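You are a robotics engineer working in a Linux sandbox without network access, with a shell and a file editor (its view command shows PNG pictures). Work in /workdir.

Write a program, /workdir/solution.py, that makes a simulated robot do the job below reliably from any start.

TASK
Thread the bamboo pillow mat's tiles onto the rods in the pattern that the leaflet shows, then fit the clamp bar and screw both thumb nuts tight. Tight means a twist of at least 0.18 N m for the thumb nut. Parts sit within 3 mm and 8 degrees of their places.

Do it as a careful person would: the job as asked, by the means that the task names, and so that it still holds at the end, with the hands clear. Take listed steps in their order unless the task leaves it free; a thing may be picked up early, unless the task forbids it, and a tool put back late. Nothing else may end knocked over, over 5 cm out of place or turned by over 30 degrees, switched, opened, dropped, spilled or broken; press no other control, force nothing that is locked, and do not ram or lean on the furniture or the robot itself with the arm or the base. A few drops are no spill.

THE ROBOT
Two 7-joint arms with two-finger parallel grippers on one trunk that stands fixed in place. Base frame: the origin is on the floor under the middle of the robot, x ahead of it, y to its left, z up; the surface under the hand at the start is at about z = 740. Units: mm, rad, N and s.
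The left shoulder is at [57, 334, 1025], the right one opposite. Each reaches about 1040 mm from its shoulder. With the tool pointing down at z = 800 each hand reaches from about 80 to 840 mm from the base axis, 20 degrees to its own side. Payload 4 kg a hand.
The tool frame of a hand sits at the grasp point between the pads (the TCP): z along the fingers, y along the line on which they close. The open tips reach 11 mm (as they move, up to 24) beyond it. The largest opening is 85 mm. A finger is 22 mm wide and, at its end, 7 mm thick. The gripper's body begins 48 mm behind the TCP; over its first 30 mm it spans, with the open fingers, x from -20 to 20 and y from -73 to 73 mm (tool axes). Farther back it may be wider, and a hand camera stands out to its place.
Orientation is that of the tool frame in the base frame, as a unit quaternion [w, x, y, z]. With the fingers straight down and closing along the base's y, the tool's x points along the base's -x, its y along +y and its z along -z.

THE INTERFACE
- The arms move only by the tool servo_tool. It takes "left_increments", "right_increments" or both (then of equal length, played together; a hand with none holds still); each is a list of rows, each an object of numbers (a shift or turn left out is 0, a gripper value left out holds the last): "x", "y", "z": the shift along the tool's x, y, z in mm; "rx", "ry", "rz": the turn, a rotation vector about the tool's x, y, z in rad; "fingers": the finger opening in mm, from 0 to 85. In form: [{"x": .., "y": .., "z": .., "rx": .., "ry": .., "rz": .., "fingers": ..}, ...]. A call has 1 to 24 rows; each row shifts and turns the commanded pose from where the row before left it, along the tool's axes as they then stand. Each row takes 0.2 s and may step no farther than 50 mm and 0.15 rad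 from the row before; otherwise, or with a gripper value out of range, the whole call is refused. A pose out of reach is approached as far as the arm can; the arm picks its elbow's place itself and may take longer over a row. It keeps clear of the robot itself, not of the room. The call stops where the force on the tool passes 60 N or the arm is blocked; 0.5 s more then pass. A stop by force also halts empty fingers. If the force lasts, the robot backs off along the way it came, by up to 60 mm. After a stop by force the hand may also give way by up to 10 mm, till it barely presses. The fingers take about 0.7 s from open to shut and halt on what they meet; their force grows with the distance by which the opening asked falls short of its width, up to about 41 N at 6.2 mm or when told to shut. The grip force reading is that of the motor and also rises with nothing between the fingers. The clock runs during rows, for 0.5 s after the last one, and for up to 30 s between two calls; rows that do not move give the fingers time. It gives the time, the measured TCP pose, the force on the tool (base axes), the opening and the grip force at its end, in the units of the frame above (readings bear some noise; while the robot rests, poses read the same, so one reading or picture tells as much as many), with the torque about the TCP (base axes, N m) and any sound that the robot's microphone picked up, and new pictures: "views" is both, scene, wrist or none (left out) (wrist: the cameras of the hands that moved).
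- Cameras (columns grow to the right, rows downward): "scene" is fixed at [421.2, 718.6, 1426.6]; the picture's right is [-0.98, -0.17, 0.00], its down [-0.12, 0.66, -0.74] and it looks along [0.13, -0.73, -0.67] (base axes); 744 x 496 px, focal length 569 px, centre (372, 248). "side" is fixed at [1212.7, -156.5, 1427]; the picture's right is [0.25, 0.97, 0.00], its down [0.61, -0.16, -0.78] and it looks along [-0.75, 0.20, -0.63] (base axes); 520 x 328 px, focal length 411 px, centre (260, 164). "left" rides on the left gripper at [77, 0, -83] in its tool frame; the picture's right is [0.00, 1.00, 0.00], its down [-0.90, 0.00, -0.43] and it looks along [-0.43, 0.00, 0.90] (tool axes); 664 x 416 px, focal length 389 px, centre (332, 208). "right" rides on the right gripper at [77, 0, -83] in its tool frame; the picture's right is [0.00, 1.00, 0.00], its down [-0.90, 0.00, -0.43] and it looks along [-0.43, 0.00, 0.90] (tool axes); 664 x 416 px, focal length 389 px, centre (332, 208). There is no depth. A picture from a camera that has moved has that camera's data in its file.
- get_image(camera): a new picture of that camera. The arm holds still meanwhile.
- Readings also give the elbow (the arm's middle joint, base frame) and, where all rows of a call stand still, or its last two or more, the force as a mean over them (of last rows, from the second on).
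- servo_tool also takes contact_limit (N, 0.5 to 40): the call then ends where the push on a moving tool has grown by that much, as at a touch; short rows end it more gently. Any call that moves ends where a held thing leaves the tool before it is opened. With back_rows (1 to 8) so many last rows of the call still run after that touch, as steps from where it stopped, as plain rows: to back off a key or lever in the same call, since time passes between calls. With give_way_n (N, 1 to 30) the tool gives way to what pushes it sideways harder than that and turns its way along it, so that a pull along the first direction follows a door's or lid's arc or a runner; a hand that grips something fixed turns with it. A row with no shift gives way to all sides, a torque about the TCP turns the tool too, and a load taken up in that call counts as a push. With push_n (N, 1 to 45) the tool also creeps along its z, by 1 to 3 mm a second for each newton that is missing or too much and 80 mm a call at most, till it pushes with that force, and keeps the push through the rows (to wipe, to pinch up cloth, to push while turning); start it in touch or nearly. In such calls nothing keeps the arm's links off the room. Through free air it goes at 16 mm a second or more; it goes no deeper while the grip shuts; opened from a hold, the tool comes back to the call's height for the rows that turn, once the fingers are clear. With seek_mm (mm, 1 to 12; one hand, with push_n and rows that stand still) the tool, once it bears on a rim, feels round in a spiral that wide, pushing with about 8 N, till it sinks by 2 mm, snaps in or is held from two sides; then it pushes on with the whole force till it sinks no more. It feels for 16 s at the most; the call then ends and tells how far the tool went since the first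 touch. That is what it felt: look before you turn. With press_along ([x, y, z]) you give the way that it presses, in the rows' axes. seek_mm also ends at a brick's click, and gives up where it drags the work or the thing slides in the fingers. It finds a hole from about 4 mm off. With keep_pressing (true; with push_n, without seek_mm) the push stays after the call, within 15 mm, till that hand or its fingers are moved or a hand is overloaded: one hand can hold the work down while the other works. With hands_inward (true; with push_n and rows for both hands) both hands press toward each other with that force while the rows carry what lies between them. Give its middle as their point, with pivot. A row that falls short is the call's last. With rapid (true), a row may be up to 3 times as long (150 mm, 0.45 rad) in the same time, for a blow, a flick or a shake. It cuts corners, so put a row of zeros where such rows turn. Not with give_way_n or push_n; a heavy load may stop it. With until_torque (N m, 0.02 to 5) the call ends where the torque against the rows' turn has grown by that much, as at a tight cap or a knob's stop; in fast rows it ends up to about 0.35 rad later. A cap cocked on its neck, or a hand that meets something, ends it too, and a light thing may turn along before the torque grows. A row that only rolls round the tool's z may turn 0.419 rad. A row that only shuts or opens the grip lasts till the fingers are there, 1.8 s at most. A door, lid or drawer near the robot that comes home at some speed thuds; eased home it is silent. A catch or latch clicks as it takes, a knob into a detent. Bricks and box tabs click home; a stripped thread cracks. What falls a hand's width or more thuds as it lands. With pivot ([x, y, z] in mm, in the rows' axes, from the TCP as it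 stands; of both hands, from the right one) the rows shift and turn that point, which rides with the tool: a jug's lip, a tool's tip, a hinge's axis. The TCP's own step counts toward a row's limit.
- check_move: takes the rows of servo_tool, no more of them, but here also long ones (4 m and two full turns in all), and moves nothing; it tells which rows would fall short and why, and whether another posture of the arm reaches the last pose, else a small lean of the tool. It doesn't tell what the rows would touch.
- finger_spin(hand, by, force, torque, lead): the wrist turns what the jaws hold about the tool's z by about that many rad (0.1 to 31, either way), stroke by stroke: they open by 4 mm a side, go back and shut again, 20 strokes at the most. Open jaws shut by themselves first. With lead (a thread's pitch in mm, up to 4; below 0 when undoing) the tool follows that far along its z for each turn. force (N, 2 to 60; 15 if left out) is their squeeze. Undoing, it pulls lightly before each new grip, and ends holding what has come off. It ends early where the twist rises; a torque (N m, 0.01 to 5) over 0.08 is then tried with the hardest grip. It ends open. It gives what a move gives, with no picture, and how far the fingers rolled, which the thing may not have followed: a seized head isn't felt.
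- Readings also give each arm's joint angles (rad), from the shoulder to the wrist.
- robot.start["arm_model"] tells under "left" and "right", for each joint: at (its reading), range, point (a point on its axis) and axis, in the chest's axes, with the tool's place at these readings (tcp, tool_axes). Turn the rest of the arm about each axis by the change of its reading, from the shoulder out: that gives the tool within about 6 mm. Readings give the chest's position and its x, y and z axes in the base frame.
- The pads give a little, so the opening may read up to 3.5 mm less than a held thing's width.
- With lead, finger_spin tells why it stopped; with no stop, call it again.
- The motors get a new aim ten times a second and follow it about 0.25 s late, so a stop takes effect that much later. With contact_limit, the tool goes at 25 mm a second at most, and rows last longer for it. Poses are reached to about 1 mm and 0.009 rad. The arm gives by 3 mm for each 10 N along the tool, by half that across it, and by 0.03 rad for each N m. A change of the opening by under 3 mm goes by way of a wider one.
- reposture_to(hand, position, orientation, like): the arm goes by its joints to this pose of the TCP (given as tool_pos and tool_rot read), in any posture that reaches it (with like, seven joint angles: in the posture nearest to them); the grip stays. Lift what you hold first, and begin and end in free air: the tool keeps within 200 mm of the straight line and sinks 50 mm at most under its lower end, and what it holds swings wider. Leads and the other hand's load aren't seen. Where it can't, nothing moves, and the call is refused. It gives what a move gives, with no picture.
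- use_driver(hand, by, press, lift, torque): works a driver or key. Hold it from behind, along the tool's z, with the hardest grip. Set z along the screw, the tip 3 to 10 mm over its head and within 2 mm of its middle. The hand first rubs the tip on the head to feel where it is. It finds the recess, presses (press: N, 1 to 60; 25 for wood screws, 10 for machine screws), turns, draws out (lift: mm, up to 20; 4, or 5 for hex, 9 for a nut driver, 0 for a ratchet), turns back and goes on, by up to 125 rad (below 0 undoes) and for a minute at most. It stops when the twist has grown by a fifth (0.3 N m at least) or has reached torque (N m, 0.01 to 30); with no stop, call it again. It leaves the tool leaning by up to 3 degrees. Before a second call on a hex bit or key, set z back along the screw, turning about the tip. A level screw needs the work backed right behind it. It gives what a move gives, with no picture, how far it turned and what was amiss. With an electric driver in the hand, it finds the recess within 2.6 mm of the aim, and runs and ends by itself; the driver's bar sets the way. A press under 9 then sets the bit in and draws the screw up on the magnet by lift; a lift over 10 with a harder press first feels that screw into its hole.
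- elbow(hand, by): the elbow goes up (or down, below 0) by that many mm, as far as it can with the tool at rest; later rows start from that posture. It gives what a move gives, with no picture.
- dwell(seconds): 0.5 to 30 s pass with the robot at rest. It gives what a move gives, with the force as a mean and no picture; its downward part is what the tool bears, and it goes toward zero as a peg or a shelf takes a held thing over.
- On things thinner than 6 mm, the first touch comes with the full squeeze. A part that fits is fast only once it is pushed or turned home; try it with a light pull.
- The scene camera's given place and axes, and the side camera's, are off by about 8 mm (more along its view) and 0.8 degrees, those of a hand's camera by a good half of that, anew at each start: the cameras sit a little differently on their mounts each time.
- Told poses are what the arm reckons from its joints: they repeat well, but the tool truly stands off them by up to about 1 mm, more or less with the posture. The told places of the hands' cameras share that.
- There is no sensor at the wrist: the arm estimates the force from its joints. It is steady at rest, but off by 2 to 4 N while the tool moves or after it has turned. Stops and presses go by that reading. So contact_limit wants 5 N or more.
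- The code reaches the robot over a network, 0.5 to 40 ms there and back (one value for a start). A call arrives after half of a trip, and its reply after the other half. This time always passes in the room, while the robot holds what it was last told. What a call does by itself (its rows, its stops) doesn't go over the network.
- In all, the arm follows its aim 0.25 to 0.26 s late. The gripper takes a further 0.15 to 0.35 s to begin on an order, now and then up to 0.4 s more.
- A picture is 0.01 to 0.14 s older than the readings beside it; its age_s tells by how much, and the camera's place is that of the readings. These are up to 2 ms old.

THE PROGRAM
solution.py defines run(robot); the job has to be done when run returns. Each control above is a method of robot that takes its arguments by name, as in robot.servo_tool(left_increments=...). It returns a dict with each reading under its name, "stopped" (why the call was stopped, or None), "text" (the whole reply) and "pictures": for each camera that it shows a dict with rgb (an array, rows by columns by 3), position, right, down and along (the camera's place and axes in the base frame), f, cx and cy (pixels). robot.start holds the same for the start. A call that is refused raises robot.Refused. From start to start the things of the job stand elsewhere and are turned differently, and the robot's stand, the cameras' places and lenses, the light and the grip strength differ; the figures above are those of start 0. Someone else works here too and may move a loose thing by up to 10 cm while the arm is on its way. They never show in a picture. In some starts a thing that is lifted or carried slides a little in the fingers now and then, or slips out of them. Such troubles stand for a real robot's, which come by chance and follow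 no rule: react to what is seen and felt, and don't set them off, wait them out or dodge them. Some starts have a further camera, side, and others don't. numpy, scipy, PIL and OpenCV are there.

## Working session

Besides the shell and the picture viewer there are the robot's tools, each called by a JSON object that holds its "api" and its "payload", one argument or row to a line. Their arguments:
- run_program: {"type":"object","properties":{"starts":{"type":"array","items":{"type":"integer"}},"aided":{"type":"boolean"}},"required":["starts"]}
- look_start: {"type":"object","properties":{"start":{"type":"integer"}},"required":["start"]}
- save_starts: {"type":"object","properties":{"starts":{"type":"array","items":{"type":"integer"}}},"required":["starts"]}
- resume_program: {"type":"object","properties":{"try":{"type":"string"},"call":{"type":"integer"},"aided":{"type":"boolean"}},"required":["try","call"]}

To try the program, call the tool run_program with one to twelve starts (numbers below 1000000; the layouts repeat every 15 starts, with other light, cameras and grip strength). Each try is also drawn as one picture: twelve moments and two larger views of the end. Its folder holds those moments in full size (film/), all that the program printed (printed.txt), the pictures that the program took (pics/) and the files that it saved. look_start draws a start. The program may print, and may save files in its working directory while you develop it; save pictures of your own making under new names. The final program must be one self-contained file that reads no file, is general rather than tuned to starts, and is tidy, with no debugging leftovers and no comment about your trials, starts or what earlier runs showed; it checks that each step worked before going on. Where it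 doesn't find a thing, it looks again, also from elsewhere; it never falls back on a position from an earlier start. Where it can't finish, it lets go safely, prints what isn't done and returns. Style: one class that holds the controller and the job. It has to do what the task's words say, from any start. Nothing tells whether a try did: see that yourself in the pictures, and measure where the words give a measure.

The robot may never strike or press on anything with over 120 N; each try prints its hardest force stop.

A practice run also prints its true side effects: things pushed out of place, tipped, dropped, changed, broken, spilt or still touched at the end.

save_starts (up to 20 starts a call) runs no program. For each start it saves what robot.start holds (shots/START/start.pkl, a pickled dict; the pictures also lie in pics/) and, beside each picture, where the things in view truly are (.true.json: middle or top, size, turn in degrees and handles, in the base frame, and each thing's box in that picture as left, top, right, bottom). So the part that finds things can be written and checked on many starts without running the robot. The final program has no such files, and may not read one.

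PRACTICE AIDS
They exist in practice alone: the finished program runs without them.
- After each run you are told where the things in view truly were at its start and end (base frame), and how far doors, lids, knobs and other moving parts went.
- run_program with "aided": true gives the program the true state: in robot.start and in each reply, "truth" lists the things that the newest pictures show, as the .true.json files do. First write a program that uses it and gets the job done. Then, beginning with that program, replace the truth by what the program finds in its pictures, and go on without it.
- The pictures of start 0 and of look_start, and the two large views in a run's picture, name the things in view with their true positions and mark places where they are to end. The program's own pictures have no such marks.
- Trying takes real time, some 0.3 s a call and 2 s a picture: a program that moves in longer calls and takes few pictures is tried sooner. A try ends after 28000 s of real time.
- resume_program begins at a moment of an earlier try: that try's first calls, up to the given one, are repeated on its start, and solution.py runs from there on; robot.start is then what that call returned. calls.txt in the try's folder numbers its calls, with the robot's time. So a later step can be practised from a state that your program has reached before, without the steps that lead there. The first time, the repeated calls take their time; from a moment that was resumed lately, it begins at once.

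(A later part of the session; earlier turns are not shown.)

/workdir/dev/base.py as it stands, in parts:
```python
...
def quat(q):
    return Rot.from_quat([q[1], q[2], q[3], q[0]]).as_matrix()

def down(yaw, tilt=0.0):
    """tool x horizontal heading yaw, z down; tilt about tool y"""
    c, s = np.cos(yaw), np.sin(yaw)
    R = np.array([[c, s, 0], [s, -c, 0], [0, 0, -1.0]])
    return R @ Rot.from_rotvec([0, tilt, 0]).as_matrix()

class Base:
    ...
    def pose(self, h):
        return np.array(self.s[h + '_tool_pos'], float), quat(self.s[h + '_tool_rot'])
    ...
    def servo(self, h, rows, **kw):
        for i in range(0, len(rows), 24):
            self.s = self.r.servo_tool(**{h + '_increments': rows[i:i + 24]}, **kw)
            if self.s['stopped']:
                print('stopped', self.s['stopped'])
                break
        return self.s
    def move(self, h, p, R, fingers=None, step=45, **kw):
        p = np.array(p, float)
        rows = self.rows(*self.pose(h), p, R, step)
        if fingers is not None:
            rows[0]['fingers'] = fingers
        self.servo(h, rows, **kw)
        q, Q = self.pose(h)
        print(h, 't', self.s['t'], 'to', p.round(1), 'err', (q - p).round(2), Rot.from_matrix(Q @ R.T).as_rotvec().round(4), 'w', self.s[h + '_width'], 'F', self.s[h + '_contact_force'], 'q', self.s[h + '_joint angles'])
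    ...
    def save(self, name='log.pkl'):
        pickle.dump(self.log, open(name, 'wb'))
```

View /workdir/v/a.png

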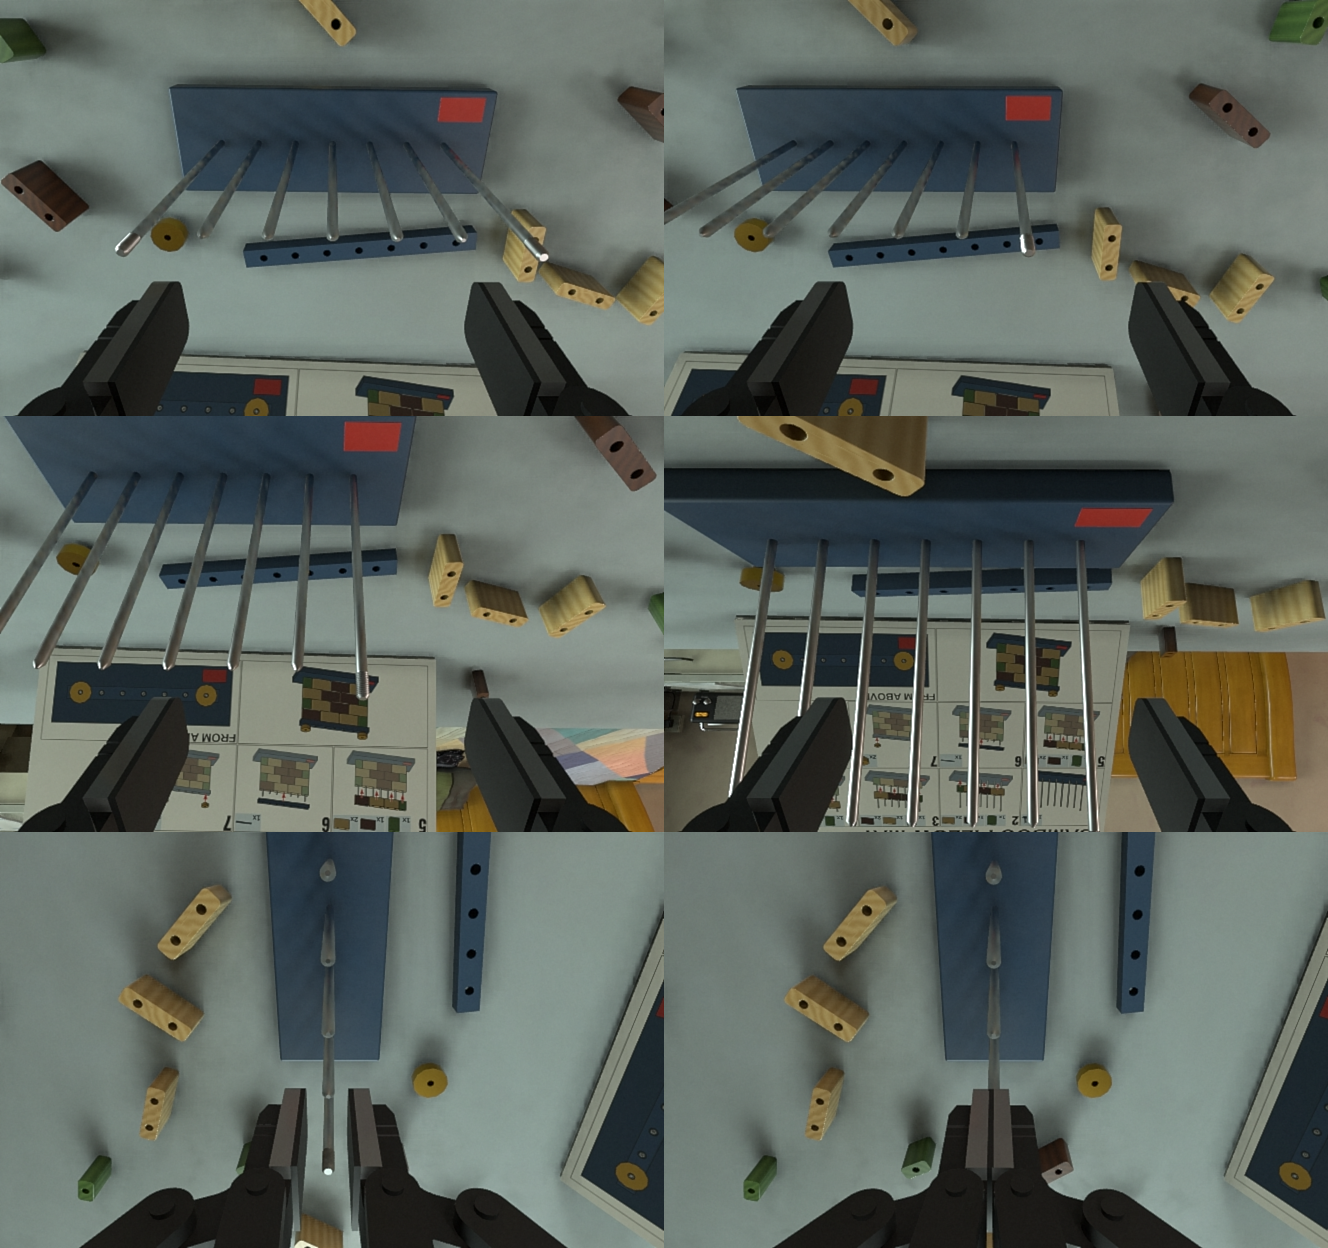

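```bash
cd /workdir; cat > dev/t1.py <<'E'
import pickle,numpy as np
from base import *
np.set_printoptions(suppress=True,precision=4,linewidth=150)
for s in range(15):
    d=pickle.load(open(f'../shots/{s}/start.pkl','rb'))
    for h in('left','right'):
        p=np.array(d[h+'_tool_pos']);R=quat(d[h+'_tool_rot']);c=d['pictures'][h]
        m=d['arm_model'][h]
        print(s,h,(R.T@(c['position']-p)).round(1),(R.T@c['along']).round(3),(R.T@c['right']).round(3),np.array(m['point'][0]),np.array(m['point'][1]), np.round(np.array(m['tcp'])+d['chest position']-p,1))
d=pickle.load(open(f'../shots/4/start.pkl','rb'))
def fk(m,q):
    R=np.eye(3);t=np.zeros(3);pts=[]
    for i in range(7):
        a=np.array(m['axis'][i]);a/=np.linalg.norm(a);P=np.array(m['point'][i])
        pts.append(R@P+t)
        Q=Rot.from_rotvec(a*(q[i]-m['at'][i])).as_matrix()
        t=t+R@(P-Q@P);R=R@Q
    return R@m['tcp']+t,R@np.array(m['tool_axes']).T,pts
L=pickle.load(open('../runs/003_start4/log.pkl','rb'))
for l in L:
    h=l['hand'];r=l['read'];p,R,_=fk(d['arm_model'][h],r[h+'_joint angles'])
    Rt=quat(r[h+'_tool_rot']);c=l['pic']
    print(h,(p+d['chest position']-r[h+'_tool_pos']).round(2),Rot.from_matrix(R@Rt.T).as_rotvec(),(Rt.T@(c['position']-r[h+'_tool_pos'])).round(2),c['age_s'])
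for h in('left','right'):
    p,R,pts=fk(d['arm_model'][h],np.zeros(7));print(p,R.round(3),np.array(pts).round(1))
E
cd dev; python3 t1.py
```

```text
0 left [ 76.3   0.7 -82.2] [-0.43  -0.     0.903] [-0.  1.  0.] [  60.   330.  -128.4] [ 56.9 334.4   0. ] [0.  0.  0.2]
0 right [ 76.6   0.4 -83.3] [-0.431 -0.001  0.903] [-0.001  1.     0.   ] [  60.  -330.  -128.4] [  58.7 -335.2    0. ] [-0.1 -0.1  0.3]
1 left [ 77.5   0.4 -81.9] [-0.429  0.002  0.903] [ 0.001  1.    -0.002] [  60.   330.  -128.4] [ 59.6 335.4   0. ] [-0.1  0.   0. ]
1 right [ 77.4  -0.2 -83.2] [-0.429  0.003  0.903] [ 0.003  1.    -0.002] [  60.  -330.  -128.4] [  57.  -334.4    0. ] [-0.2  0.1 -0.1]
2 left [ 76.5   0.8 -81.7] [-0.431  0.     0.902] [0.001 1.    0.   ] [  60.   330.  -128.4] [ 59.7 335.4   0. ] [-0.1  0.2  0.2]
2 right [ 76.6   0.5 -83.3] [-0.43   0.001  0.903] [ 0.001  1.    -0.   ] [  60.  -330.  -128.4] [  56.4 -334.     0. ] [0.2 0.1 0.2]
3 left [ 76.9  -1.  -81.9] [-0.43  -0.     0.903] [-0.  1.  0.] [  60.   330.  -128.4] [ 59.2 335.3   0. ] [-0.1  0.1 -0. ]
3 right [ 76.5  -0.7 -83.2] [-0.43  -0.     0.903] [-0.  1. -0.] [  60.  -330.  -128.4] [  60.7 -335.3    0. ] [0.2 0.  0.2]
4 left [ 77.8   0.3 -81.8] [-0.431 -0.002  0.902] [0.001 1.    0.002] [  60.   330.  -128.4] [ 57.4 334.7   0. ] [0. 0. 0.]
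4 right [ 77.6   0.1 -83.2] [-0.431 -0.002  0.902] [-0.001  1.     0.002] [  60.  -330.  -128.4] [  58.9 -335.3    0. ] [0.  0.  0.1]
5 left [ 77.2   1.  -81.8] [-0.431  0.     0.903] [-0.  1. -0.] [  60.   330.  -128.4] [ 59.4 335.3   0. ] [-0.1  0.4  0. ]
5 right [ 77.1   0.4 -82.9] [-0.43   0.     0.903] [-0.  1. -0.] [  60.  -330.  -128.4] [  57.6 -334.8    0. ] [ 0.3  0.3 -0. ]
6 left [ 76.1   0.3 -81.9] [-0.429 -0.002  0.903] [-0.002  1.     0.001] [  60.   330.  -128.4] [ 64.1 326.5   0. ] [-0.2  0.6  0.1]
6 right [ 76.2   0.  -83.5] [-0.428 -0.002  0.904] [-0.001  1.     0.002] [  60.  -330.  -128.4] [  60.3 -335.4    0. ] [-0.1  0.3  0.3]
7 left [ 76.3   0.6 -81.9] [-0.428 -0.001  0.904] [-0.002  1.     0.   ] [  60.   330.  -128.4] [ 63.1 334.4   0. ] [-0.2  0.  -0.1]
7 right [ 76.7   0.1 -82.8] [-0.43   0.     0.903] [-0.001  1.    -0.001] [  60.  -330.  -128.4] [  60.8 -335.3    0. ] [-0.2 -0.1 -0.2]
8 left [ 77.6   0.  -82.2] [-0.431 -0.001  0.902] [0.001 1.    0.002] [  60.   330.  -128.4] [ 56.6 334.1   0. ] [0.2 0.  0.1]
8 right [ 77.6   0.  -82.8] [-0.431 -0.     0.902] [-0.  1.  0.] [  60.  -330.  -128.4] [  61.7 -335.1    0. ] [-0.1  0.  -0. ]
9 left [ 76.9   0.1 -80.7] [-0.431  0.001  0.902] [ 0.001  1.    -0.   ] [  60.   330.  -128.4] [ 59.1 335.3   0. ] [ 0.   0.  -0.2]
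9 right [ 77.1  -0.1 -83.2] [-0.431  0.001  0.903] [ 0.     1.    -0.001] [  60.  -330.  -128.4] [  56.8 -334.3    0. ] [0.2 0.1 0. ]
10 left [ 76.7  -0.5 -81.9] [-0.429  0.     0.903] [ 0.  1. -0.] [  60.   330.  -128.4] [ 59.7 335.4   0. ] [0.1 0.2 0.2]
10 right [ 76.8  -0.5 -83.2] [-0.43   0.001  0.903] [ 0.001  1.    -0.001] [  60.  -330.  -128.4] [  58.9 -335.3    0. ] [0.1 0.2 0.5]
11 left [ 77.6   0.3 -82. ] [-0.431 -0.001  0.902] [-0.001  1.     0.   ] [  60.   330.  -128.4] [ 56.  333.6   0. ] [-0.2  0.2 -0.1]
11 right [ 77.3   0.1 -83.1] [-0.431 -0.     0.902] [-0.001  1.    -0.   ] [  60.  -330.  -128.4] [  59.1 -335.3    0. ] [ 0.1  0.2 -0.3]
12 left [ 76.9  -0.6 -82. ] [-0.431 -0.     0.902] [0.001 1.    0.   ] [  60.   330.  -128.4] [ 57.3 334.6   0. ] [ 0.2  0.2 -0.1]
12 right [ 76.5  -0.4 -83.1] [-0.431  0.001  0.902] [ 0.002  1.    -0.001] [  60.  -330.  -128.4] [  59.  -335.3    0. ] [ 0.2  0.3 -0.2]
13 left [ 75.5  -0.3 -81.8] [-0.43  -0.     0.903] [0.001 1.    0.001] [  60.   330.  -128.4] [ 60.8 335.3   0. ] [0.4 0.  0. ]
13 right [ 76.3   0.1 -83.2] [-0.43  -0.     0.903] [0.001 1.    0.001] [  60.  -330.  -128.4] [  60.5 -335.4    0. ] [0.3 0.  0.1]
14 left [ 75.9   0.1 -82.2] [-0.43  -0.     0.903] [-0.  1.  0.] [  60.   330.  -128.4] [ 63.3 334.3   0. ] [0.1 0.2 0.2]
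14 right [ 76.6   0.2 -83.1] [-0.43  -0.     0.903] [-0.  1.  0.] [  60.  -330.  -128.4] [  56.4 -334.     0. ] [-0.1  0.2  0.1]
left [ 0.53  0.2  -0.4 ] [-0.0022  0.0002  0.0002] [ 77.8    0.63 -81.8 ] 0.024
left [ 0.71  0.85 -0.17] [ 0.     -0.001   0.0029] [ 77.7    0.17 -81.9 ] 0.026
left [-0.52  0.2   0.04] [ 0.0012  0.0004 -0.0007] [ 77.73   0.22 -81.79] 0.035
left [-0.29 -0.21 -0.16] [ 0.0006  0.0015 -0.0026] [ 77.51   0.56 -82.17] 0.027
left [ 0.31 -0.13  0.93] [-0.0002 -0.0021 -0.0009] [ 77.88   0.46 -82.65] 0.028
left [0.2  0.58 0.26] [-0.0016  0.0005  0.0006] [ 78.46   0.41 -82.86] 0.042
left [-0.12  0.05 -0.11] [-0.0016  0.0003  0.0003] [ 77.45  -0.78 -81.57] 0.05
left [0.08 0.13 0.44] [-0.     -0.0002  0.002 ] [ 77.37  -0.82 -82.22] 0.031
left [ 0.82 -0.24  0.63] [-0.0003 -0.0016  0.0002] [ 77.37  -0.62 -81.82] 0.056
left [0.47 0.37 0.62] [-0.0004  0.0004  0.0022] [ 77.36  -0.85 -81.86] 0.038
left [0.42 0.03 0.48] [-0.0004 -0.0018  0.0015] [ 77.74   0.34 -81.86] 0.043
left [ 0.03  0.03 -0.37] [ 0.0003  0.0002 -0.0017] [ 77.64   0.28 -82.16] 0.05
right [-0.43  0.53  0.05] [-0.0006 -0.0001  0.0019] [ 77.47   0.25 -83.15] 0.023
right [ 0.62 -0.32 -0.41] [-0.0013  0.0001 -0.0005] [ 76.93   0.04 -82.95] 0.038
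right [-0.24  1.25 -0.04] [ 0.0003 -0.0002  0.0013] [ 77.08   0.03 -83.06] 0.027
[  60.1171  328.544  1044.661 ] [[-1. -0.  0.]
 [ 0. -1. -0.]
 [ 0. -0.  1.]] [[  60.   330.  -128.4]
 [  60.   335.4   -0. ]
 [  60.   341.7  210.3]
 [  60.   335.4  420.8]
 [  60.   329.   629.2]
 [  60.   328.9  735.2]
 [  60.   328.6  902.7]]
[  59.9701 -328.7081 1044.6131] [[-1. -0. -0.]
 [ 0. -1.  0.]
 [-0.  0.  1.]] [[  60.  -330.  -128.4]
 [  60.  -335.4   -0. ]
 [  60.  -341.7  210.3]
 [  60.  -335.4  420.8]
 [  60.  -329.   629.2]
 [  60.  -328.9  735.1]
 [  60.  -328.7  902.6]]
```

```bash
cd /workdir; python3 -c "
import pickle
from PIL import Image
L=pickle.load(open('runs/003_start4/log.pkl','rb'))
W=Image.new('RGB',(664*2,416*2+400))
for i,k in enumerate([10,11,13,14]): W.paste(Image.fromarray(L[k]['pic']['rgb']),(i%2*664,i//2*416))
W.paste(Image.fromarray(L[4]['pic']['rgb'][210:310,210:390]).resize((720,400),Image.BICUBIC),(0,832))
W.paste(Image.fromarray(L[7]['pic']['rgb'][260:360,280:380]).resize((400,400),Image.BICUBIC),(730,832))
W.save('v/a.png')
"
```

```text
(no output)
```

View /workdir/v/a.png

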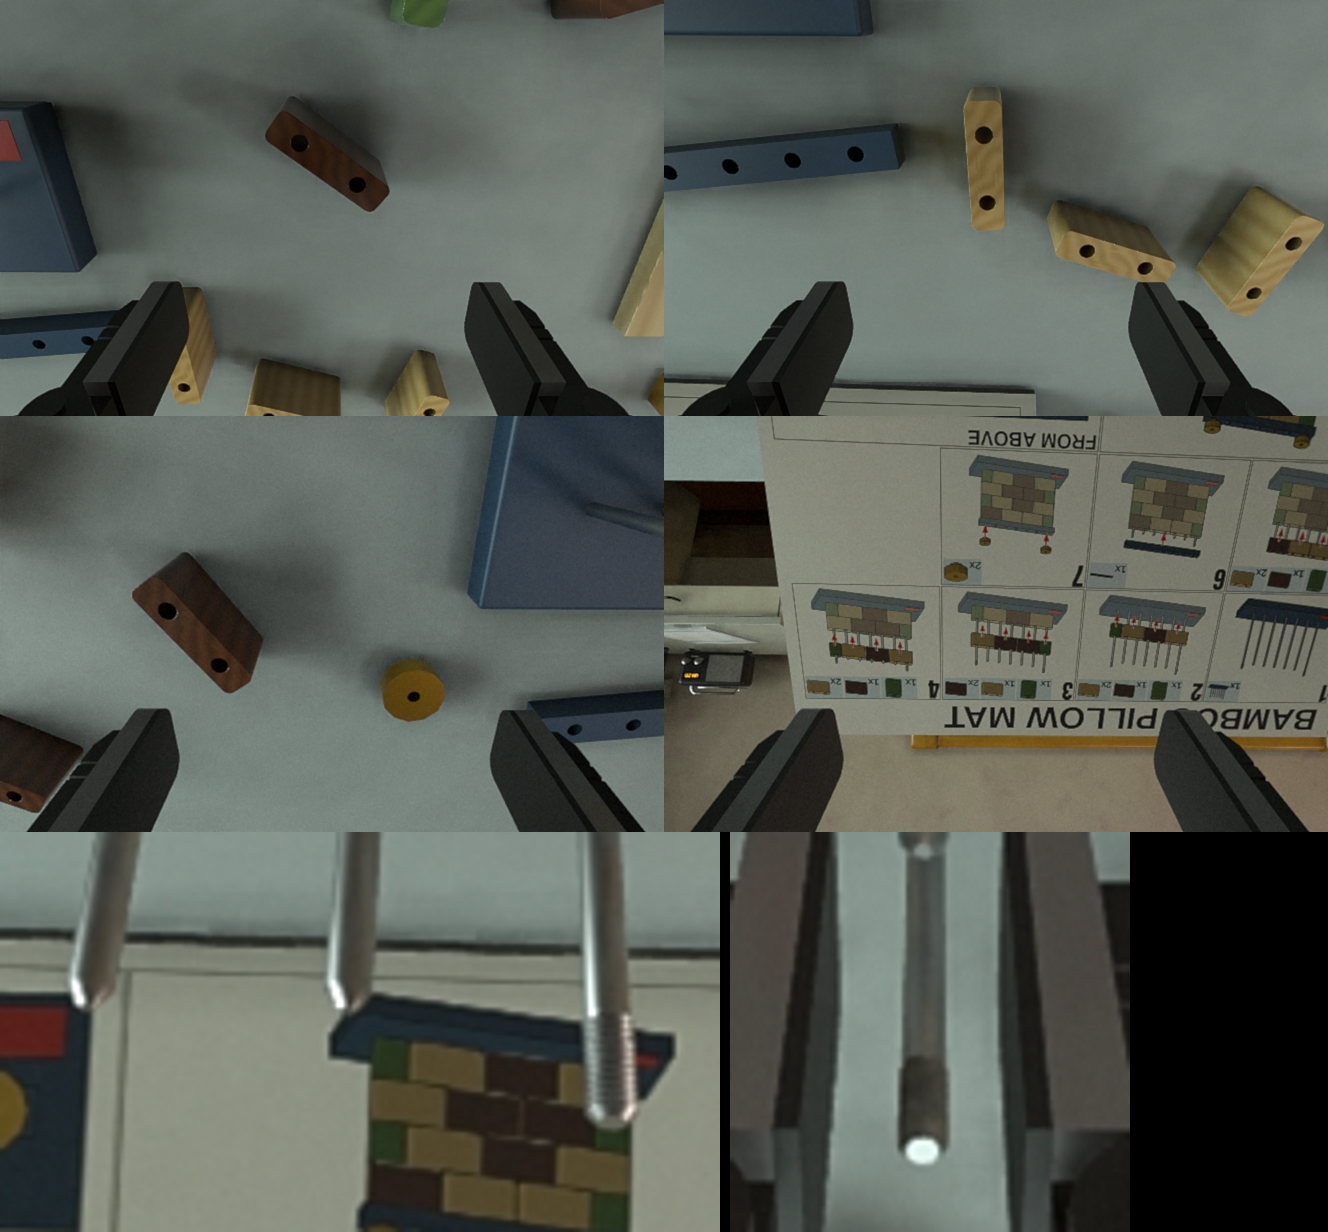

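```bash
cd /workdir; cat dev/base.py > solution.py; cat >> solution.py <<'E'

def run(robot):
    b = Base(robot)
    pi = np.pi
    h = 'left'
    b.move(h, [500, 200, 950], down(pi))
    def go(tag, rows, **kw):
        p0, R0 = b.pose(h)
        b.servo(h, rows, **kw)
        p, R = b.pose(h)
        print(tag, b.s['t'], (p - [500, 200, 950]).round(2), Rot.from_matrix(R @ down(pi).T).as_rotvec().round(3), b.s[h + '_contact_force'])
    for i in range(5): go('zero', [{}])
    for i in range(3): go('zero5', [{}] * 5)
    for i in range(2):
        b.s = robot.dwell(seconds=1); print('dwell', b.pose(h)[0])
    for i in range(8): go('y+0.1', [dict(y=0.1)])
    for i in range(6): go('y+0.5', [dict(y=0.5)])
    for i in range(6): go('y-1', [dict(y=-1)])
    for i in range(10): go('z+5', [dict(z=5)])
    for i in range(5): go('z-10 0 0', [dict(z=-10), {}, {}])
    for i in range(5): go('z+10 cl', [dict(z=2)] * 5, contact_limit=6)
    for i in range(4): go('fing', [dict(fingers=20 + 10 * i)])
    for i in range(4): go('z 0.02', [dict(z=0.02)])
    print(b.s['text'])
E
```

```text
(no output)
```

{"api": "run_program", "payload": {
  "starts": [4]
}}

```text
start 4: the program ran to its end; ended at 55 s after 59 calls; force stops 0; side effects: none; picture: runs/004_start4/film.png
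truly, at the start (base frame, mm): threading block middle [550.0, 45.0, 820.0], turned -90.0 degrees; bamboo tile middle [464.0, 37.0, 755.0], turned 45.0 degrees; bamboo tile middle [662.0, -268.0, 755.0], turned -121.0 degrees; bamboo tile middle [674.0, 316.0, 755.0], turned -19.0 degrees; half tile middle [343.0, -183.0, 755.0], turned -105.0 degrees; bamboo tile middle [529.0, 269.0, 755.0], turned 53.0 degrees; bamboo tile middle [469.0, 375.0, 755.0], turned -74.0 degrees; bamboo tile middle [540.0, -262.0, 755.0], turned 146.0 degrees; half tile middle [472.0, 299.0, 755.0], turned -8.0 degrees; bamboo tile middle [669.0, 251.0, 755.0], turned 72.0 degrees; bamboo tile middle [593.0, -168.0, 755.0], turned -145.0 degrees; bamboo tile middle [415.0, -103.0, 755.0], turned 70.0 degrees; half tile middle [485.0, -159.0, 755.0], turned -155.0 degrees; bamboo tile middle [631.0, 198.0, 755.0], turned -178.0 degrees; bamboo tile middle [433.0, -22.0, 755.0], turned 141.0 degrees; bamboo tile middle [833.0, 288.0, 755.0], turned 15.0 degrees
truly, at the end (base frame, mm): threading block middle [550.0, 45.0, 820.0], turned -90.0 degrees; bamboo tile middle [464.0, 37.0, 755.0], turned 45.0 degrees; bamboo tile middle [662.0, -268.0, 755.0], turned -121.0 degrees; bamboo tile middle [674.0, 316.0, 755.0], turned -19.0 degrees; half tile middle [343.0, -183.0, 755.0], turned -105.0 degrees; bamboo tile middle [529.0, 269.0, 755.0], turned 53.0 degrees; bamboo tile middle [469.0, 375.0, 755.0], turned -74.0 degrees; bamboo tile middle [540.0, -262.0, 755.0], turned 146.0 degrees; half tile middle [472.0, 299.0, 755.0], turned -8.0 degrees; bamboo tile middle [669.0, 251.0, 755.0], turned 72.0 degrees; bamboo tile middle [593.0, -168.0, 755.0], turned -145.0 degrees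; bamboo tile middle [415.0, -103.0, 755.0], turned 70.0 degrees; half tile middle [485.0, -159.0, 755.0], turned -155.0 degrees; bamboo tile middle [631.0, 198.0, 755.0], turned -178.0 degrees; bamboo tile middle [433.0, -22.0, 755.0], turned 141.0 degrees; bamboo tile middle [833.0, 288.0, 755.0], turned 15.0 degrees
 [  0.4  -2.4 -30.1] [-0.    -0.002 -0.002] [-1.4, -0.1, 1.6]
z+5 32.3 [  0.6  -2.7 -34.4] [-0.    -0.002 -0.002] [-2.2, -0.4, 1.1]
z+5 33.0 [ -0.5  -2.3 -40. ] [ 0.     0.    -0.002] [-1.4, -0.2, 1.0]
z+5 33.7 [ -0.2  -2.7 -45.4] [-0.    -0.002 -0.002] [-0.5, -0.1, 0.6]
z+5 34.5 [  0.2  -2.3 -50.3] [-0.    -0.002 -0.002] [-1.2, -0.7, 2.0]
z-10 0 0 35.6 [  0.   -2.7 -39.6] [-0.    -0.002 -0.002] [-1.0, 0.0, -0.9]
z-10 0 0 36.7 [ -0.3  -2.2 -29.6] [-0.    -0.002 -0.002] [-0.6, -0.8, -1.2]
z-10 0 0 37.8 [ -0.4  -2.2 -19.7] [-0.    -0.002 -0.002] [-1.6, -0.7, -0.4]
z-10 0 0 38.9 [ 0.1 -2.6 -9.4] [-0.    -0.002 -0.002] [-1.3, 0.1, 0.1]
z-10 0 0 40.0 [ 0.1 -2.5  0.2] [-0.    -0.002 -0.002] [-0.5, -0.3, -1.1]
z+10 cl 41.6 [-0.1 -2.7 -9.7] [-0.    -0.002 -0.002] [-0.8, 1.1, 2.1]
z+10 cl 43.1 [  0.3  -2.8 -20.1] [-0.    -0.002 -0.002] [1.7, -0.7, 0.5]
z+10 cl 44.6 [  0.2  -1.9 -30. ] [-0.    -0.002 -0.002] [-1.0, 0.6, -0.9]
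z+10 cl 46.1 [ -0.3  -2.3 -40.6] [-0.    -0.002 -0.002] [-0.9, -0.9, 0.8]
z+10 cl 47.7 [  0.3  -2.4 -49.7] [-0.    -0.002 -0.002] [0.2, 0.1, 0.6]
fing 49.2 [  0.3  -2.4 -49.8] [-0.    -0.002 -0.002] [0.2, 0.1, 0.6]
fing 50.3 [  0.3  -2.4 -49.8] [-0.    -0.002 -0.002] [-0.1, 0.2, 0.3]
fing 51.4 [  0.3  -2.4 -49.8] [-0.    -0.002 -0.002] [0.0, -0.2, 0.2]
fing 52.5 [  0.3  -2.4 -49.8] [-0.    -0.002 -0.002] [0.4, -0.4, 0.2]
z 0.02 53.3 [  0.3  -2.4 -49.8] [-0.    -0.002 -0.002] [0.3, -0.2, 0.1]
z 0.02 54.0 [  0.3  -2.4 -49.8] [-0.    -0.002 -0.002] [0.3, -0.6, 0.3]
z 0.02 54.7 [  0.3  -2.4 -49.8] [-0.    -0.002 -0.002] [0.4, -0.5, 0.0]
z 0.02 55.4 [  0.3  -2.4 -49.8] [-0.    -0.002 -0.002] [0.2, -0.6, 0.0]
t: 55.4
left_tool_pos: [500.3, 197.6, 900.2]
left_tool_rot: [0.001, 0.001, 1.0, 0.0]
left_contact_force: [0.2, -0.6, 0.0]
left_mean force: [0.24, -0.48, -0.04]
left_wrist_torque: [0.16, -0.06, -0.07]
left_width: 50.5
left_grip_force: 0.0
left_joint angles: [-0.272, 0.698, -0.923, 1.665, 0.616, 1.094, 2.311]
left_elbow: [315.0, 409.1, 1350.0]
right_tool_pos: [510.1, -186.4, 1001.9]
right_tool_rot: [-0.001, 0.0, 1.0, 0.001]
right_contact_force: [0.1, -1.6, -0.7]
right_mean force: [0.09, -1.69, -0.84]
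right_wrist_torque: [0.04, 0.29, -0.16]
right_width: 85.1
right_grip_force: 0.0
right_joint angles: [-0.206, 0.565, -0.855, 1.436, 0.428, 1.333, 2.468]
right_elbow: [275.0, -381.9, 1383.2]
left joints allow a turn about the tool's z of: [1.222, -6.283]
chest position: [-0.0, 0.0, 1024.8]
chest axes: [[1.0, 0.0, 0.0], [0.0, 1.0, 0.0], [0.0, 0.0, 1.0]]
```

```bash
cd /workdir; head -34 runs/004*/printed.txt
```

```text
left t 1.4 to [500. 200. 950.] err [ 0.1 -0.2 -0.1] [ 0.     0.002 -0.002] w 85.1 F [-1.3, -0.1, 0.8] q [-0.302, 0.642, -0.976, 1.583, 0.555, 1.22, 2.367]
zero 2.1 [ 0.   0.1 -0.3] [-0.    -0.002 -0.002] [-1.2, 0.2, 0.5]
zero 2.8 [ 0.1  0.  -0.2] [-0.    -0.002 -0.002] [-1.0, 0.4, 0.3]
zero 3.5 [ 0.   0.  -0.2] [-0.    -0.002 -0.002] [-1.4, 0.5, 0.3]
zero 4.3 [ 0.   0.  -0.2] [-0.    -0.002 -0.002] [-1.6, 0.5, 0.4]
zero 5.0 [ 0.   0.  -0.2] [-0.    -0.002 -0.002] [-1.5, 0.7, 0.4]
zero5 6.5 [ 0.   0.  -0.2] [-0.    -0.002 -0.002] [-1.4, 0.6, 0.1]
zero5 8.0 [ 0.   0.  -0.2] [-0.    -0.002 -0.002] [-1.0, 0.4, 0.0]
zero5 9.6 [ 0.   0.  -0.2] [-0.    -0.002 -0.002] [-1.3, 0.7, 0.1]
dwell [500.  200.  949.8]
dwell [500.  200.  949.8]
y+0.1 13.3 [ 0.   0.  -0.2] [-0.    -0.002 -0.002] [-1.5, 0.6, 0.5]
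y+0.1 14.1 [ 0.   0.  -0.2] [-0.    -0.002 -0.002] [-1.5, 0.6, 0.3]
y+0.1 14.8 [ 0.   0.  -0.2] [-0.    -0.002 -0.002] [-1.7, 0.8, 0.5]
y+0.1 15.5 [ 0.   0.  -0.2] [-0.    -0.002 -0.002] [-1.8, 0.7, 0.3]
y+0.1 16.2 [ 0.   0.  -0.2] [-0.    -0.002 -0.002] [-2.0, 0.8, 0.3]
y+0.1 17.0 [ 0.   0.  -0.2] [-0.    -0.002 -0.002] [-1.9, 0.7, 0.1]
y+0.1 17.7 [ 0.   0.  -0.2] [-0.    -0.002 -0.002] [-1.9, 0.7, 0.3]
y+0.1 18.4 [-0.6  0.9 -0.2] [-0.    -0.002 -0.002] [-1.2, -0.2, -0.5]
y+0.5 19.1 [0.4 1.3 0.2] [-0.    -0.002 -0.002] [-2.0, -0.5, 0.1]
y+0.5 19.9 [-0.1  1.   0.2] [-0.    -0.002 -0.002] [-1.7, 0.1, -0.4]
y+0.5 20.6 [-0.7  2.2  0.2] [-0.    -0.002 -0.002] [-1.3, 0.0, -1.0]
y+0.5 21.3 [0.6 2.5 0.3] [-0.    -0.002 -0.002] [-1.9, 0.0, -0.7]
y+0.5 22.0 [0.  3.6 0.2] [-0.    -0.002 -0.002] [-0.9, -0.4, 0.0]
y+0.5 22.7 [0.  3.5 0.3] [-0.    -0.002 -0.002] [-0.4, -0.4, 0.1]
y-1 23.5 [0.4 2.4 0.3] [-0.    -0.002 -0.002] [-1.7, -0.3, -0.1]
y-1 24.3 [0.2 2.  0.1] [-0.    -0.002 -0.002] [-1.3, -1.2, 0.9]
y-1 25.1 [-0.3  0.6 -0.1] [-0.    -0.002 -0.002] [-1.5, -0.1, 0.4]
y-1 25.8 [ 0.2 -0.2  0.1] [-0.    -0.002 -0.002] [-1.2, 0.3, 0.2]
y-1 26.5 [-0.2 -1.4  0. ] [-0.    -0.002 -0.002] [-1.1, 0.3, 0.2]
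y-1 27.2 [ 0.4 -2.6  0.2] [-0.    -0.002  0.   ] [-0.6, -0.1, -0.5]
z+5 27.9 [ 0.  -2.4 -5. ] [-0.    -0.002 -0.002] [-2.1, 0.2, 0.5]
z+5 28.7 [ 0.2 -2.6 -9.7] [-0.    -0.002 -0.002] [-2.1, -0.6, 1.6]
z+5 29.4 [  0.4  -2.4 -15. ] [-0.    -0.002 -0.002] [-0.6, -0.6, 1.1]
```

```bash
cd /workdir
cd dev; cat > t2.py <<'E'
import pickle,numpy as np,cv2
from PIL import Image
L=pickle.load(open('../runs/003_start4/log.pkl','rb'))
W=Image.new('RGB',(1500,1000))
def crop(k,x,y,w,h,s,at):
    a=L[k]['pic']['rgb'][y:y+h,x:x+w].astype(float); a=(a/255)**0.7*255
    W.paste(Image.fromarray(a.astype('uint8')).resize((w*s,h*s),Image.BICUBIC),at)
crop(1,410,75,100,130,5,(0,0))
crop(5,390,45,130,100,5,(500,0))
crop(13,370,230,90,90,4,(1150,0))
crop(11,160,80,200,160,3,(500,500))
crop(10,255,90,140,125,3,(0,650))
crop(13,460,130,80,80,5,(1100,500))
W.save('../v/a.png')
E
python3 t2.py
```

```text
(no output)
```

View /workdir/v/a.png

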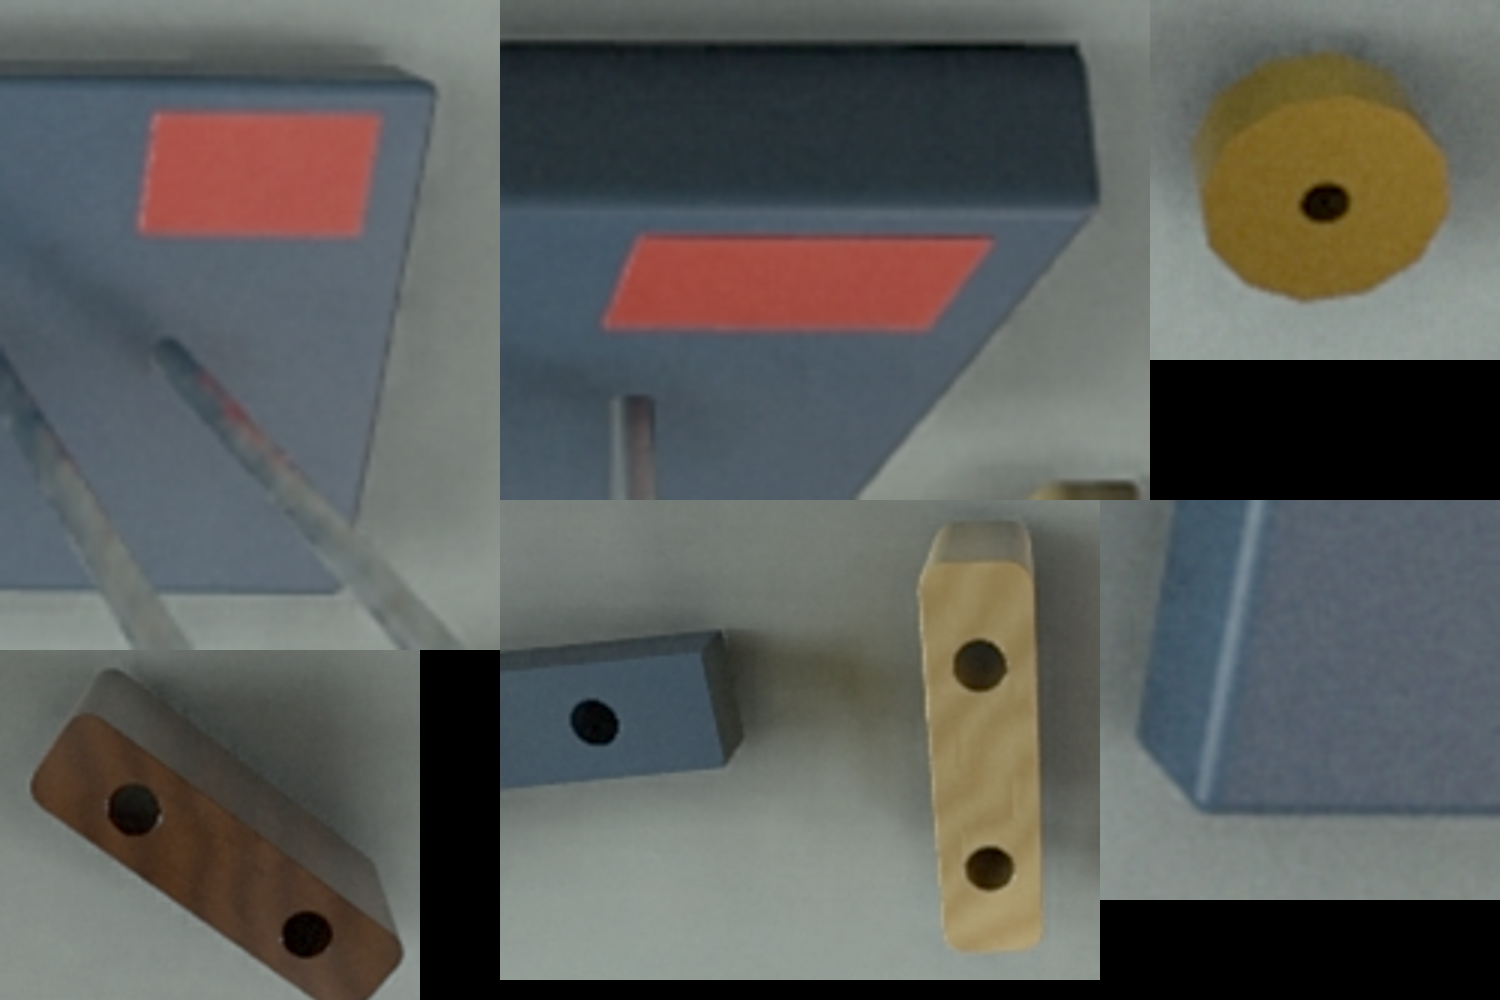

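```bash
cd /workdir/dev; cat > meas.py <<'E'
import pickle,numpy as np,cv2
from scipy.spatial.transform import Rotation as Rot
from scipy.optimize import least_squares
from scipy.ndimage import map_coordinates
np.set_printoptions(suppress=True,precision=3,linewidth=150)
def cam(pic,d):
    A=np.array([pic['right'],pic['down'],pic['along']]);u,_,vt=np.linalg.svd(A);A=u@vt
    return np.array(pic['position'])+d[:3]@A, Rot.from_rotvec(d[3:6]).as_matrix().T@A
def proj(pic,d,P):
    c,A=cam(pic,d);q=(P-c)@A.T
    xy=q[...,:2]/q[...,2:]
    if len(d)>6: xy=xy*(1+d[6]+d[7]*(xy**2).sum(-1,keepdims=True))
    return xy*pic['f']+[pic['cx']-.5,pic['cy']-.5],q[...,2]
def back(pic,d,uv,z):
    c,A=cam(pic,d);r=np.append((np.array(uv)-[pic['cx']-.5,pic['cy']-.5])/pic['f'],1)@A
    return c+r*(z-c[2])/r[2]
def search(img,uv,n,reach):
    s=np.arange(-reach-1,reach+1.01,.25);t=np.array([-n[:,1],n[:,0]]).T
    pts=uv[:,None,None]+s[None,:,None,None]*n[:,None,None]+np.arange(-2,3)[None,None,:,None]*t[:,None,None]
    pr=np.stack([map_coordinates(img[...,k],[pts[...,1],pts[...,0]],order=1,mode='nearest').mean(2) for k in range(3)],-1)
    g=np.linalg.norm(pr[:,6:]-pr[:,:-6],axis=2);s=s[3:-3]
    i=g[:,1:-1].argmax(1)+1;a=np.arange(len(uv))
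    den=g[a,i-1]-2*g[a,i]+g[a,i+1]
    return s[i]+.25*np.clip(.5*(g[a,i-1]-g[a,i+1])/np.minimum(den,-1e-9),-1,1),g[a,i]
E
cat > t3.py <<'E'
from meas import *
L=pickle.load(open('../runs/003_start4/log.pkl','rb'))
V=[L[k]['pic'] for k in (0,1,2,3,4,5,6,7,9,10,11)]
names=dict(x=550,y=45,yaw=-np.pi/2,H=15,r=1.5,pitch=26,rr=2.3,ry=0,rx=0,mx0=-105,mx1=-75,my0=-33,my1=-15,mz=.3)
keys=list(names);x0=np.r_[np.zeros(8),list(names.values())]
def segs(x,c):
    g=dict(zip(keys,x[8:]));R=Rot.from_rotvec([0,0,g['yaw']]).as_matrix();o=np.array([g['x'],g['y'],740])
    r=g['r'];lo=np.array([-110+r,-37.5+r,r]);hi=np.array([110-r,37.5-r,g['H']-r]);cl=(c-o)@R
    out=[]
    for a in range(2):
        b,cc=[k for k in range(3) if k!=a]
        for sb in(0,1):
            for sc in(0,1):
                fb=cl[b]>hi[b] if sb else cl[b]<lo[b];fc=cl[cc]>hi[cc] if sc else cl[cc]<lo[cc]
                p=lo.copy();p[b]=(lo,hi)[sb][b];p[cc]=(lo,hi)[sc][cc];q=p.copy();q[a]=hi[a]
                inn=(lo+hi)/2
                out.append((p,q,r,inn,fb!=fc and (sc==1 or abs(cl[b])>hi[b]+30),'box'))
    z=g['H']+g['mz'];C=[np.array(v) for v in[(g['mx0'],g['my0'],z),(g['mx1'],g['my0'],z),(g['mx1'],g['my1'],z),(g['mx0'],g['my1'],z)]]
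    for i in range(4): out.append((C[i],C[(i+1)%4],0,sum(C)/4,True,'mark'))
    for i in range(7):
        p=np.array([(i-3)*g['pitch']+g['rx'],g['ry'],40]);q=p+[0,0,98]
        s=np.cross(p-cl,[0,0,1]);s/=np.linalg.norm(s)
        for sg in(1,-1): out.append((p,q,g['rr'],p+sg*s*5,abs(cl[1])>20,'rod'))
    return [(o+R@p,o+R@q,r,o+R@inn,vis,k) for p,q,r,inn,vis,k in out]
def lines(x,pic):
    c,_=cam(pic,x[:8]);out=[]
    for p,q,r,inn,vis,k in segs(x,c):
        m=np.cross(q-p,p-c);m/=np.linalg.norm(m)
        if m@(inn-p)>0:m=-m
        out.append((p+m*r,q+m*r,m,vis,k))
    return out
x=x0.copy()
for it,reach in enumerate([9,7,5,3,2,2,2]):
    obs=[]
    for vi,pic in enumerate(V):
        img=pic['rgb'].astype(float)
        for si,(p,q,m,vis,k) in enumerate(lines(x,pic)):
            if not vis or (k=='rod' and it<3):continue
            t=np.linspace(.08,.92,max(6,int(np.linalg.norm(q-p)/4)));P=p+t[:,None]*(q-p)
            uv,z=proj(pic,x[:8],P);tg=uv[-1]-uv[0];tg/=np.linalg.norm(tg);n=np.array([-tg[1],tg[0]])
            ok=(uv[:,0]>10)&(uv[:,0]<654)&(uv[:,1]>10)&(uv[:,1]<(255 if vi!=5 else 270))&(z>20)
            if ok.sum()<2:continue
            s,g=search(img,uv[ok],np.tile(n,(ok.sum(),1)),reach);k2=g>10
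            obs.append((vi,si,t[ok][k2],(uv[ok]+s[:,None]*n)[k2],n,k))
    free=[0,1,2,3,4,5,8,9,10,11]+([17,18,19,20] if it>0 else [])+([12,13,14,15,16,21,6,7] if it>3 else [])
    def res(y):
        xx=x.copy();xx[free]=y;LL=[lines(xx,p) for p in V];o=[]
        for vi,si,t,uv,n,k in obs:
            p,q=LL[vi][si][:2];o.append((proj(V[vi],xx[:8],p+t[:,None]*(q-p))[0]-uv)@n)
        return np.concatenate(o)
    r=least_squares(res,x[free],loss='cauchy',f_scale=max(.5,reach/5),x_scale='jac',max_nfev=12);x[free]=r.x
    print(it,np.median(abs(r.fun)).round(3),x[:8],{k:round(float(v),2) for k,v in zip(keys,x[8:])})
i=0;S={}
for vi,si,t,uv,n,k in obs:
    S.setdefault((vi,k),[]).extend(r.fun[i:i+len(t)]);i+=len(t)
print({k:round(float(np.median(np.abs(v))),2) for k,v in S.items() if len(v)})
pickle.dump(x,open('x.pkl','wb'))
E
time python3 t3.py
```

```text
0 0.457 [ 3.366  1.176 -0.94   0.001 -0.006 -0.003  0.     0.   ] {'x': 549.73, 'y': 45.94, 'yaw': -1.57, 'H': 15.75, 'r': 1.5, 'pitch': 26.0, 'rr': 2.3, 'ry': 0.0, 'rx': 0.0, 'mx0': -105.0, 'mx1': -75.0, 'my0': -33.0, 'my1': -15.0, 'mz': 0.3}
1 0.45 [ 3.366  1.176 -0.94   0.001 -0.006 -0.003  0.     0.   ] {'x': 549.73, 'y': 45.94, 'yaw': -1.57, 'H': 15.75, 'r': 1.5, 'pitch': 26.0, 'rr': 2.3, 'ry': 0.0, 'rx': 0.0, 'mx0': -105.0, 'mx1': -75.0, 'my0': -33.0, 'my1': -15.0, 'mz': 0.3}
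2 0.394 [ 3.366  1.176 -0.94   0.001 -0.006 -0.003  0.     0.   ] {'x': 549.73, 'y': 45.94, 'yaw': -1.57, 'H': 15.75, 'r': 1.5, 'pitch': 26.0, 'rr': 2.3, 'ry': 0.0, 'rx': 0.0, 'mx0': -105.0, 'mx1': -75.0, 'my0': -33.0, 'my1': -15.0, 'mz': 0.3}
3 0.596 [ 3.366  1.176 -0.94   0.001 -0.006 -0.003  0.     0.   ] {'x': 549.73, 'y': 45.94, 'yaw': -1.57, 'H': 15.75, 'r': 1.5, 'pitch': 26.0, 'rr': 2.3, 'ry': 0.0, 'rx': 0.0, 'mx0': -105.0, 'mx1': -75.0, 'my0': -33.0, 'my1': -15.0, 'mz': 0.3}
4 0.547 [ 3.366  1.176 -0.94   0.001 -0.006 -0.003  0.     0.   ] {'x': 549.73, 'y': 45.94, 'yaw': -1.57, 'H': 15.75, 'r': 1.5, 'pitch': 26.0, 'rr': 2.3, 'ry': 0.0, 'rx': 0.0, 'mx0': -105.0, 'mx1': -75.0, 'my0': -33.0, 'my1': -15.0, 'mz': 0.3}
5 0.547 [ 3.366  1.176 -0.94   0.001 -0.006 -0.003  0.     0.   ] {'x': 549.73, 'y': 45.94, 'yaw': -1.57, 'H': 15.75, 'r': 1.5, 'pitch': 26.0, 'rr': 2.3, 'ry': 0.0, 'rx': 0.0, 'mx0': -105.0, 'mx1': -75.0, 'my0': -33.0, 'my1': -15.0, 'mz': 0.3}
6 0.547 [ 3.366  1.176 -0.94   0.001 -0.006 -0.003  0.     0.   ] {'x': 549.73, 'y': 45.94, 'yaw': -1.57, 'H': 15.75, 'r': 1.5, 'pitch': 26.0, 'rr': 2.3, 'ry': 0.0, 'rx': 0.0, 'mx0': -105.0, 'mx1': -75.0, 'my0': -33.0, 'my1': -15.0, 'mz': 0.3}
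{(0, 'box'): 0.47, (0, 'mark'): 2.08, (0, 'rod'): 0.45, (1, 'box'): 0.18, (1, 'mark'): 2.25, (1, 'rod'): 0.85, (2, 'box'): 0.53, (2, 'mark'): 2.25, (2, 'rod'): 0.8, (3, 'box'): 0.15, (3, 'mark'): 2.07, (3, 'rod'): 0.57, (4, 'box'): 0.63, (4, 'mark'): 2.25, (4, 'rod'): 1.18, (5, 'box'): 0.57, (5, 'mark'): 1.02, (5, 'rod'): 1.06, (6, 'box'): 0.16, (6, 'mark'): 1.19, (7, 'box'): 0.11, (8, 'box'): 0.18, (9, 'box'): 0.46, (10, 'box'): 0.48}
real	0m6.385s
user	0m7.366s
sys	0m0.230s
```

```bash
cd /workdir/dev; cat >> meas.py <<'E'
def gn(res,x,scale,n=5,step=1e-4):
    x=np.array(x,float)
    for _ in range(n):
        r=res(x);J=np.array([(res(x+step*e)-r)/step for e in np.eye(len(x))]).T
        w=1/(1+(r/scale)**2);H=J.T@(J*w[:,None])
        x=x-np.linalg.solve(H+1e-3*np.eye(len(x)),J.T@(w*r))
    return x,res(x)
E
python3 - <<'E'
import re
s=open('t3.py').read()
s=s.replace("r=least_squares(res,x[free],loss='cauchy',f_scale=max(.5,reach/5),x_scale='jac',max_nfev=12);x[free]=r.x","x[free],fun=gn(res,x[free],max(.4,reach/5))").replace('r.fun','fun')
s=s.replace("[9,7,5,3,2,2,2]","[9,8,7,5,3,3,2,2,2]").replace("print(it,","if it in(3,7,8):print(it,")
open('t3.py','w').write(s)
E
python3 t3.py
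```

```text
3 0.343 [ 1.743  0.687 -0.09   0.001 -0.001 -0.003  0.     0.   ] {'x': 549.46, 'y': 45.92, 'yaw': -1.58, 'H': 15.23, 'r': 1.5, 'pitch': 26.0, 'rr': 2.3, 'ry': 0.0, 'rx': 0.0, 'mx0': -101.9, 'mx1': -71.28, 'my0': -33.24, 'my1': -16.85, 'mz': 0.3}
7 0.255 [ 1.484  0.233  1.409 -0.002 -0.    -0.004 -0.008  0.   ] {'x': 549.5, 'y': 46.13, 'yaw': -1.57, 'H': 15.49, 'r': 1.51, 'pitch': 26.08, 'rr': 2.3, 'ry': 0.1, 'rx': 0.26, 'mx0': -101.94, 'mx1': -71.3, 'my0': -33.24, 'my1': -16.96, 'mz': 0.84}
8 0.254 [ 1.477  0.236  1.424 -0.002 -0.    -0.004 -0.008  0.   ] {'x': 549.5, 'y': 46.13, 'yaw': -1.57, 'H': 15.5, 'r': 1.51, 'pitch': 26.08, 'rr': 2.3, 'ry': 0.1, 'rx': 0.26, 'mx0': -101.94, 'mx1': -71.31, 'my0': -33.24, 'my1': -16.96, 'mz': 0.84}
{(0, 'box'): 0.19, (0, 'mark'): 0.09, (0, 'rod'): 0.4, (1, 'box'): 0.15, (1, 'mark'): 0.18, (1, 'rod'): 0.33, (2, 'box'): 0.35, (2, 'mark'): 0.26, (2, 'rod'): 0.23, (3, 'box'): 0.15, (3, 'mark'): 0.1, (3, 'rod'): 0.34, (4, 'box'): 0.17, (4, 'mark'): 0.11, (4, 'rod'): 0.21, (5, 'box'): 0.74, (5, 'mark'): 0.4, (5, 'rod'): 1.34, (6, 'box'): 0.11, (6, 'mark'): 0.79, (7, 'box'): 0.17, (8, 'box'): 0.11, (9, 'box'): 0.16, (9, 'mark'): 0.25, (10, 'box'): 1.95}
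```

```bash
cd /workdir/dev; cat > t4.py <<'E'
from meas import *
from base import quat
out=[]
for s,h,box in((12,'left',(460,0,720,260)),(14,'left',(470,40,730,300)),(1,'right',(130,0,330,200)),(9,'right',(280,0,540,260))):
    d=pickle.load(open(f'../shots/{s}/start.pkl','rb'));pic=d['pictures']['scene'];p=np.array(d[h+'_tool_pos']);R=quat(d[h+'_tool_rot'])
    k=700/(box[2]-box[0]);im=cv2.resize(((pic['rgb'][box[1]:box[3],box[0]:box[2]]/255)**.55*255).astype('uint8'),(700,700),interpolation=cv2.INTER_CUBIC)
    for z in range(-200,41,40):
        for x in range(-80,121,40):
            P=[x,0,z] if s!=1 else [0,x-40,z]
            uv=((proj(pic,np.zeros(6),p+R@P)[0]-box[:2]+.5)*k).astype(int)
            cv2.circle(im,tuple(map(int,uv)),3,(255,0,0) if x or z else (255,255,0),-1)
            if x==120:cv2.putText(im,str(z),tuple(map(int,uv)),0,.5,(255,255,0))
    out.append(im)
cv2.imwrite('../v/a.png',np.vstack([np.hstack(out[:2]),np.hstack(out[2:])])[...,::-1])
E
python3 t4.py
```

```text
(no output)
```

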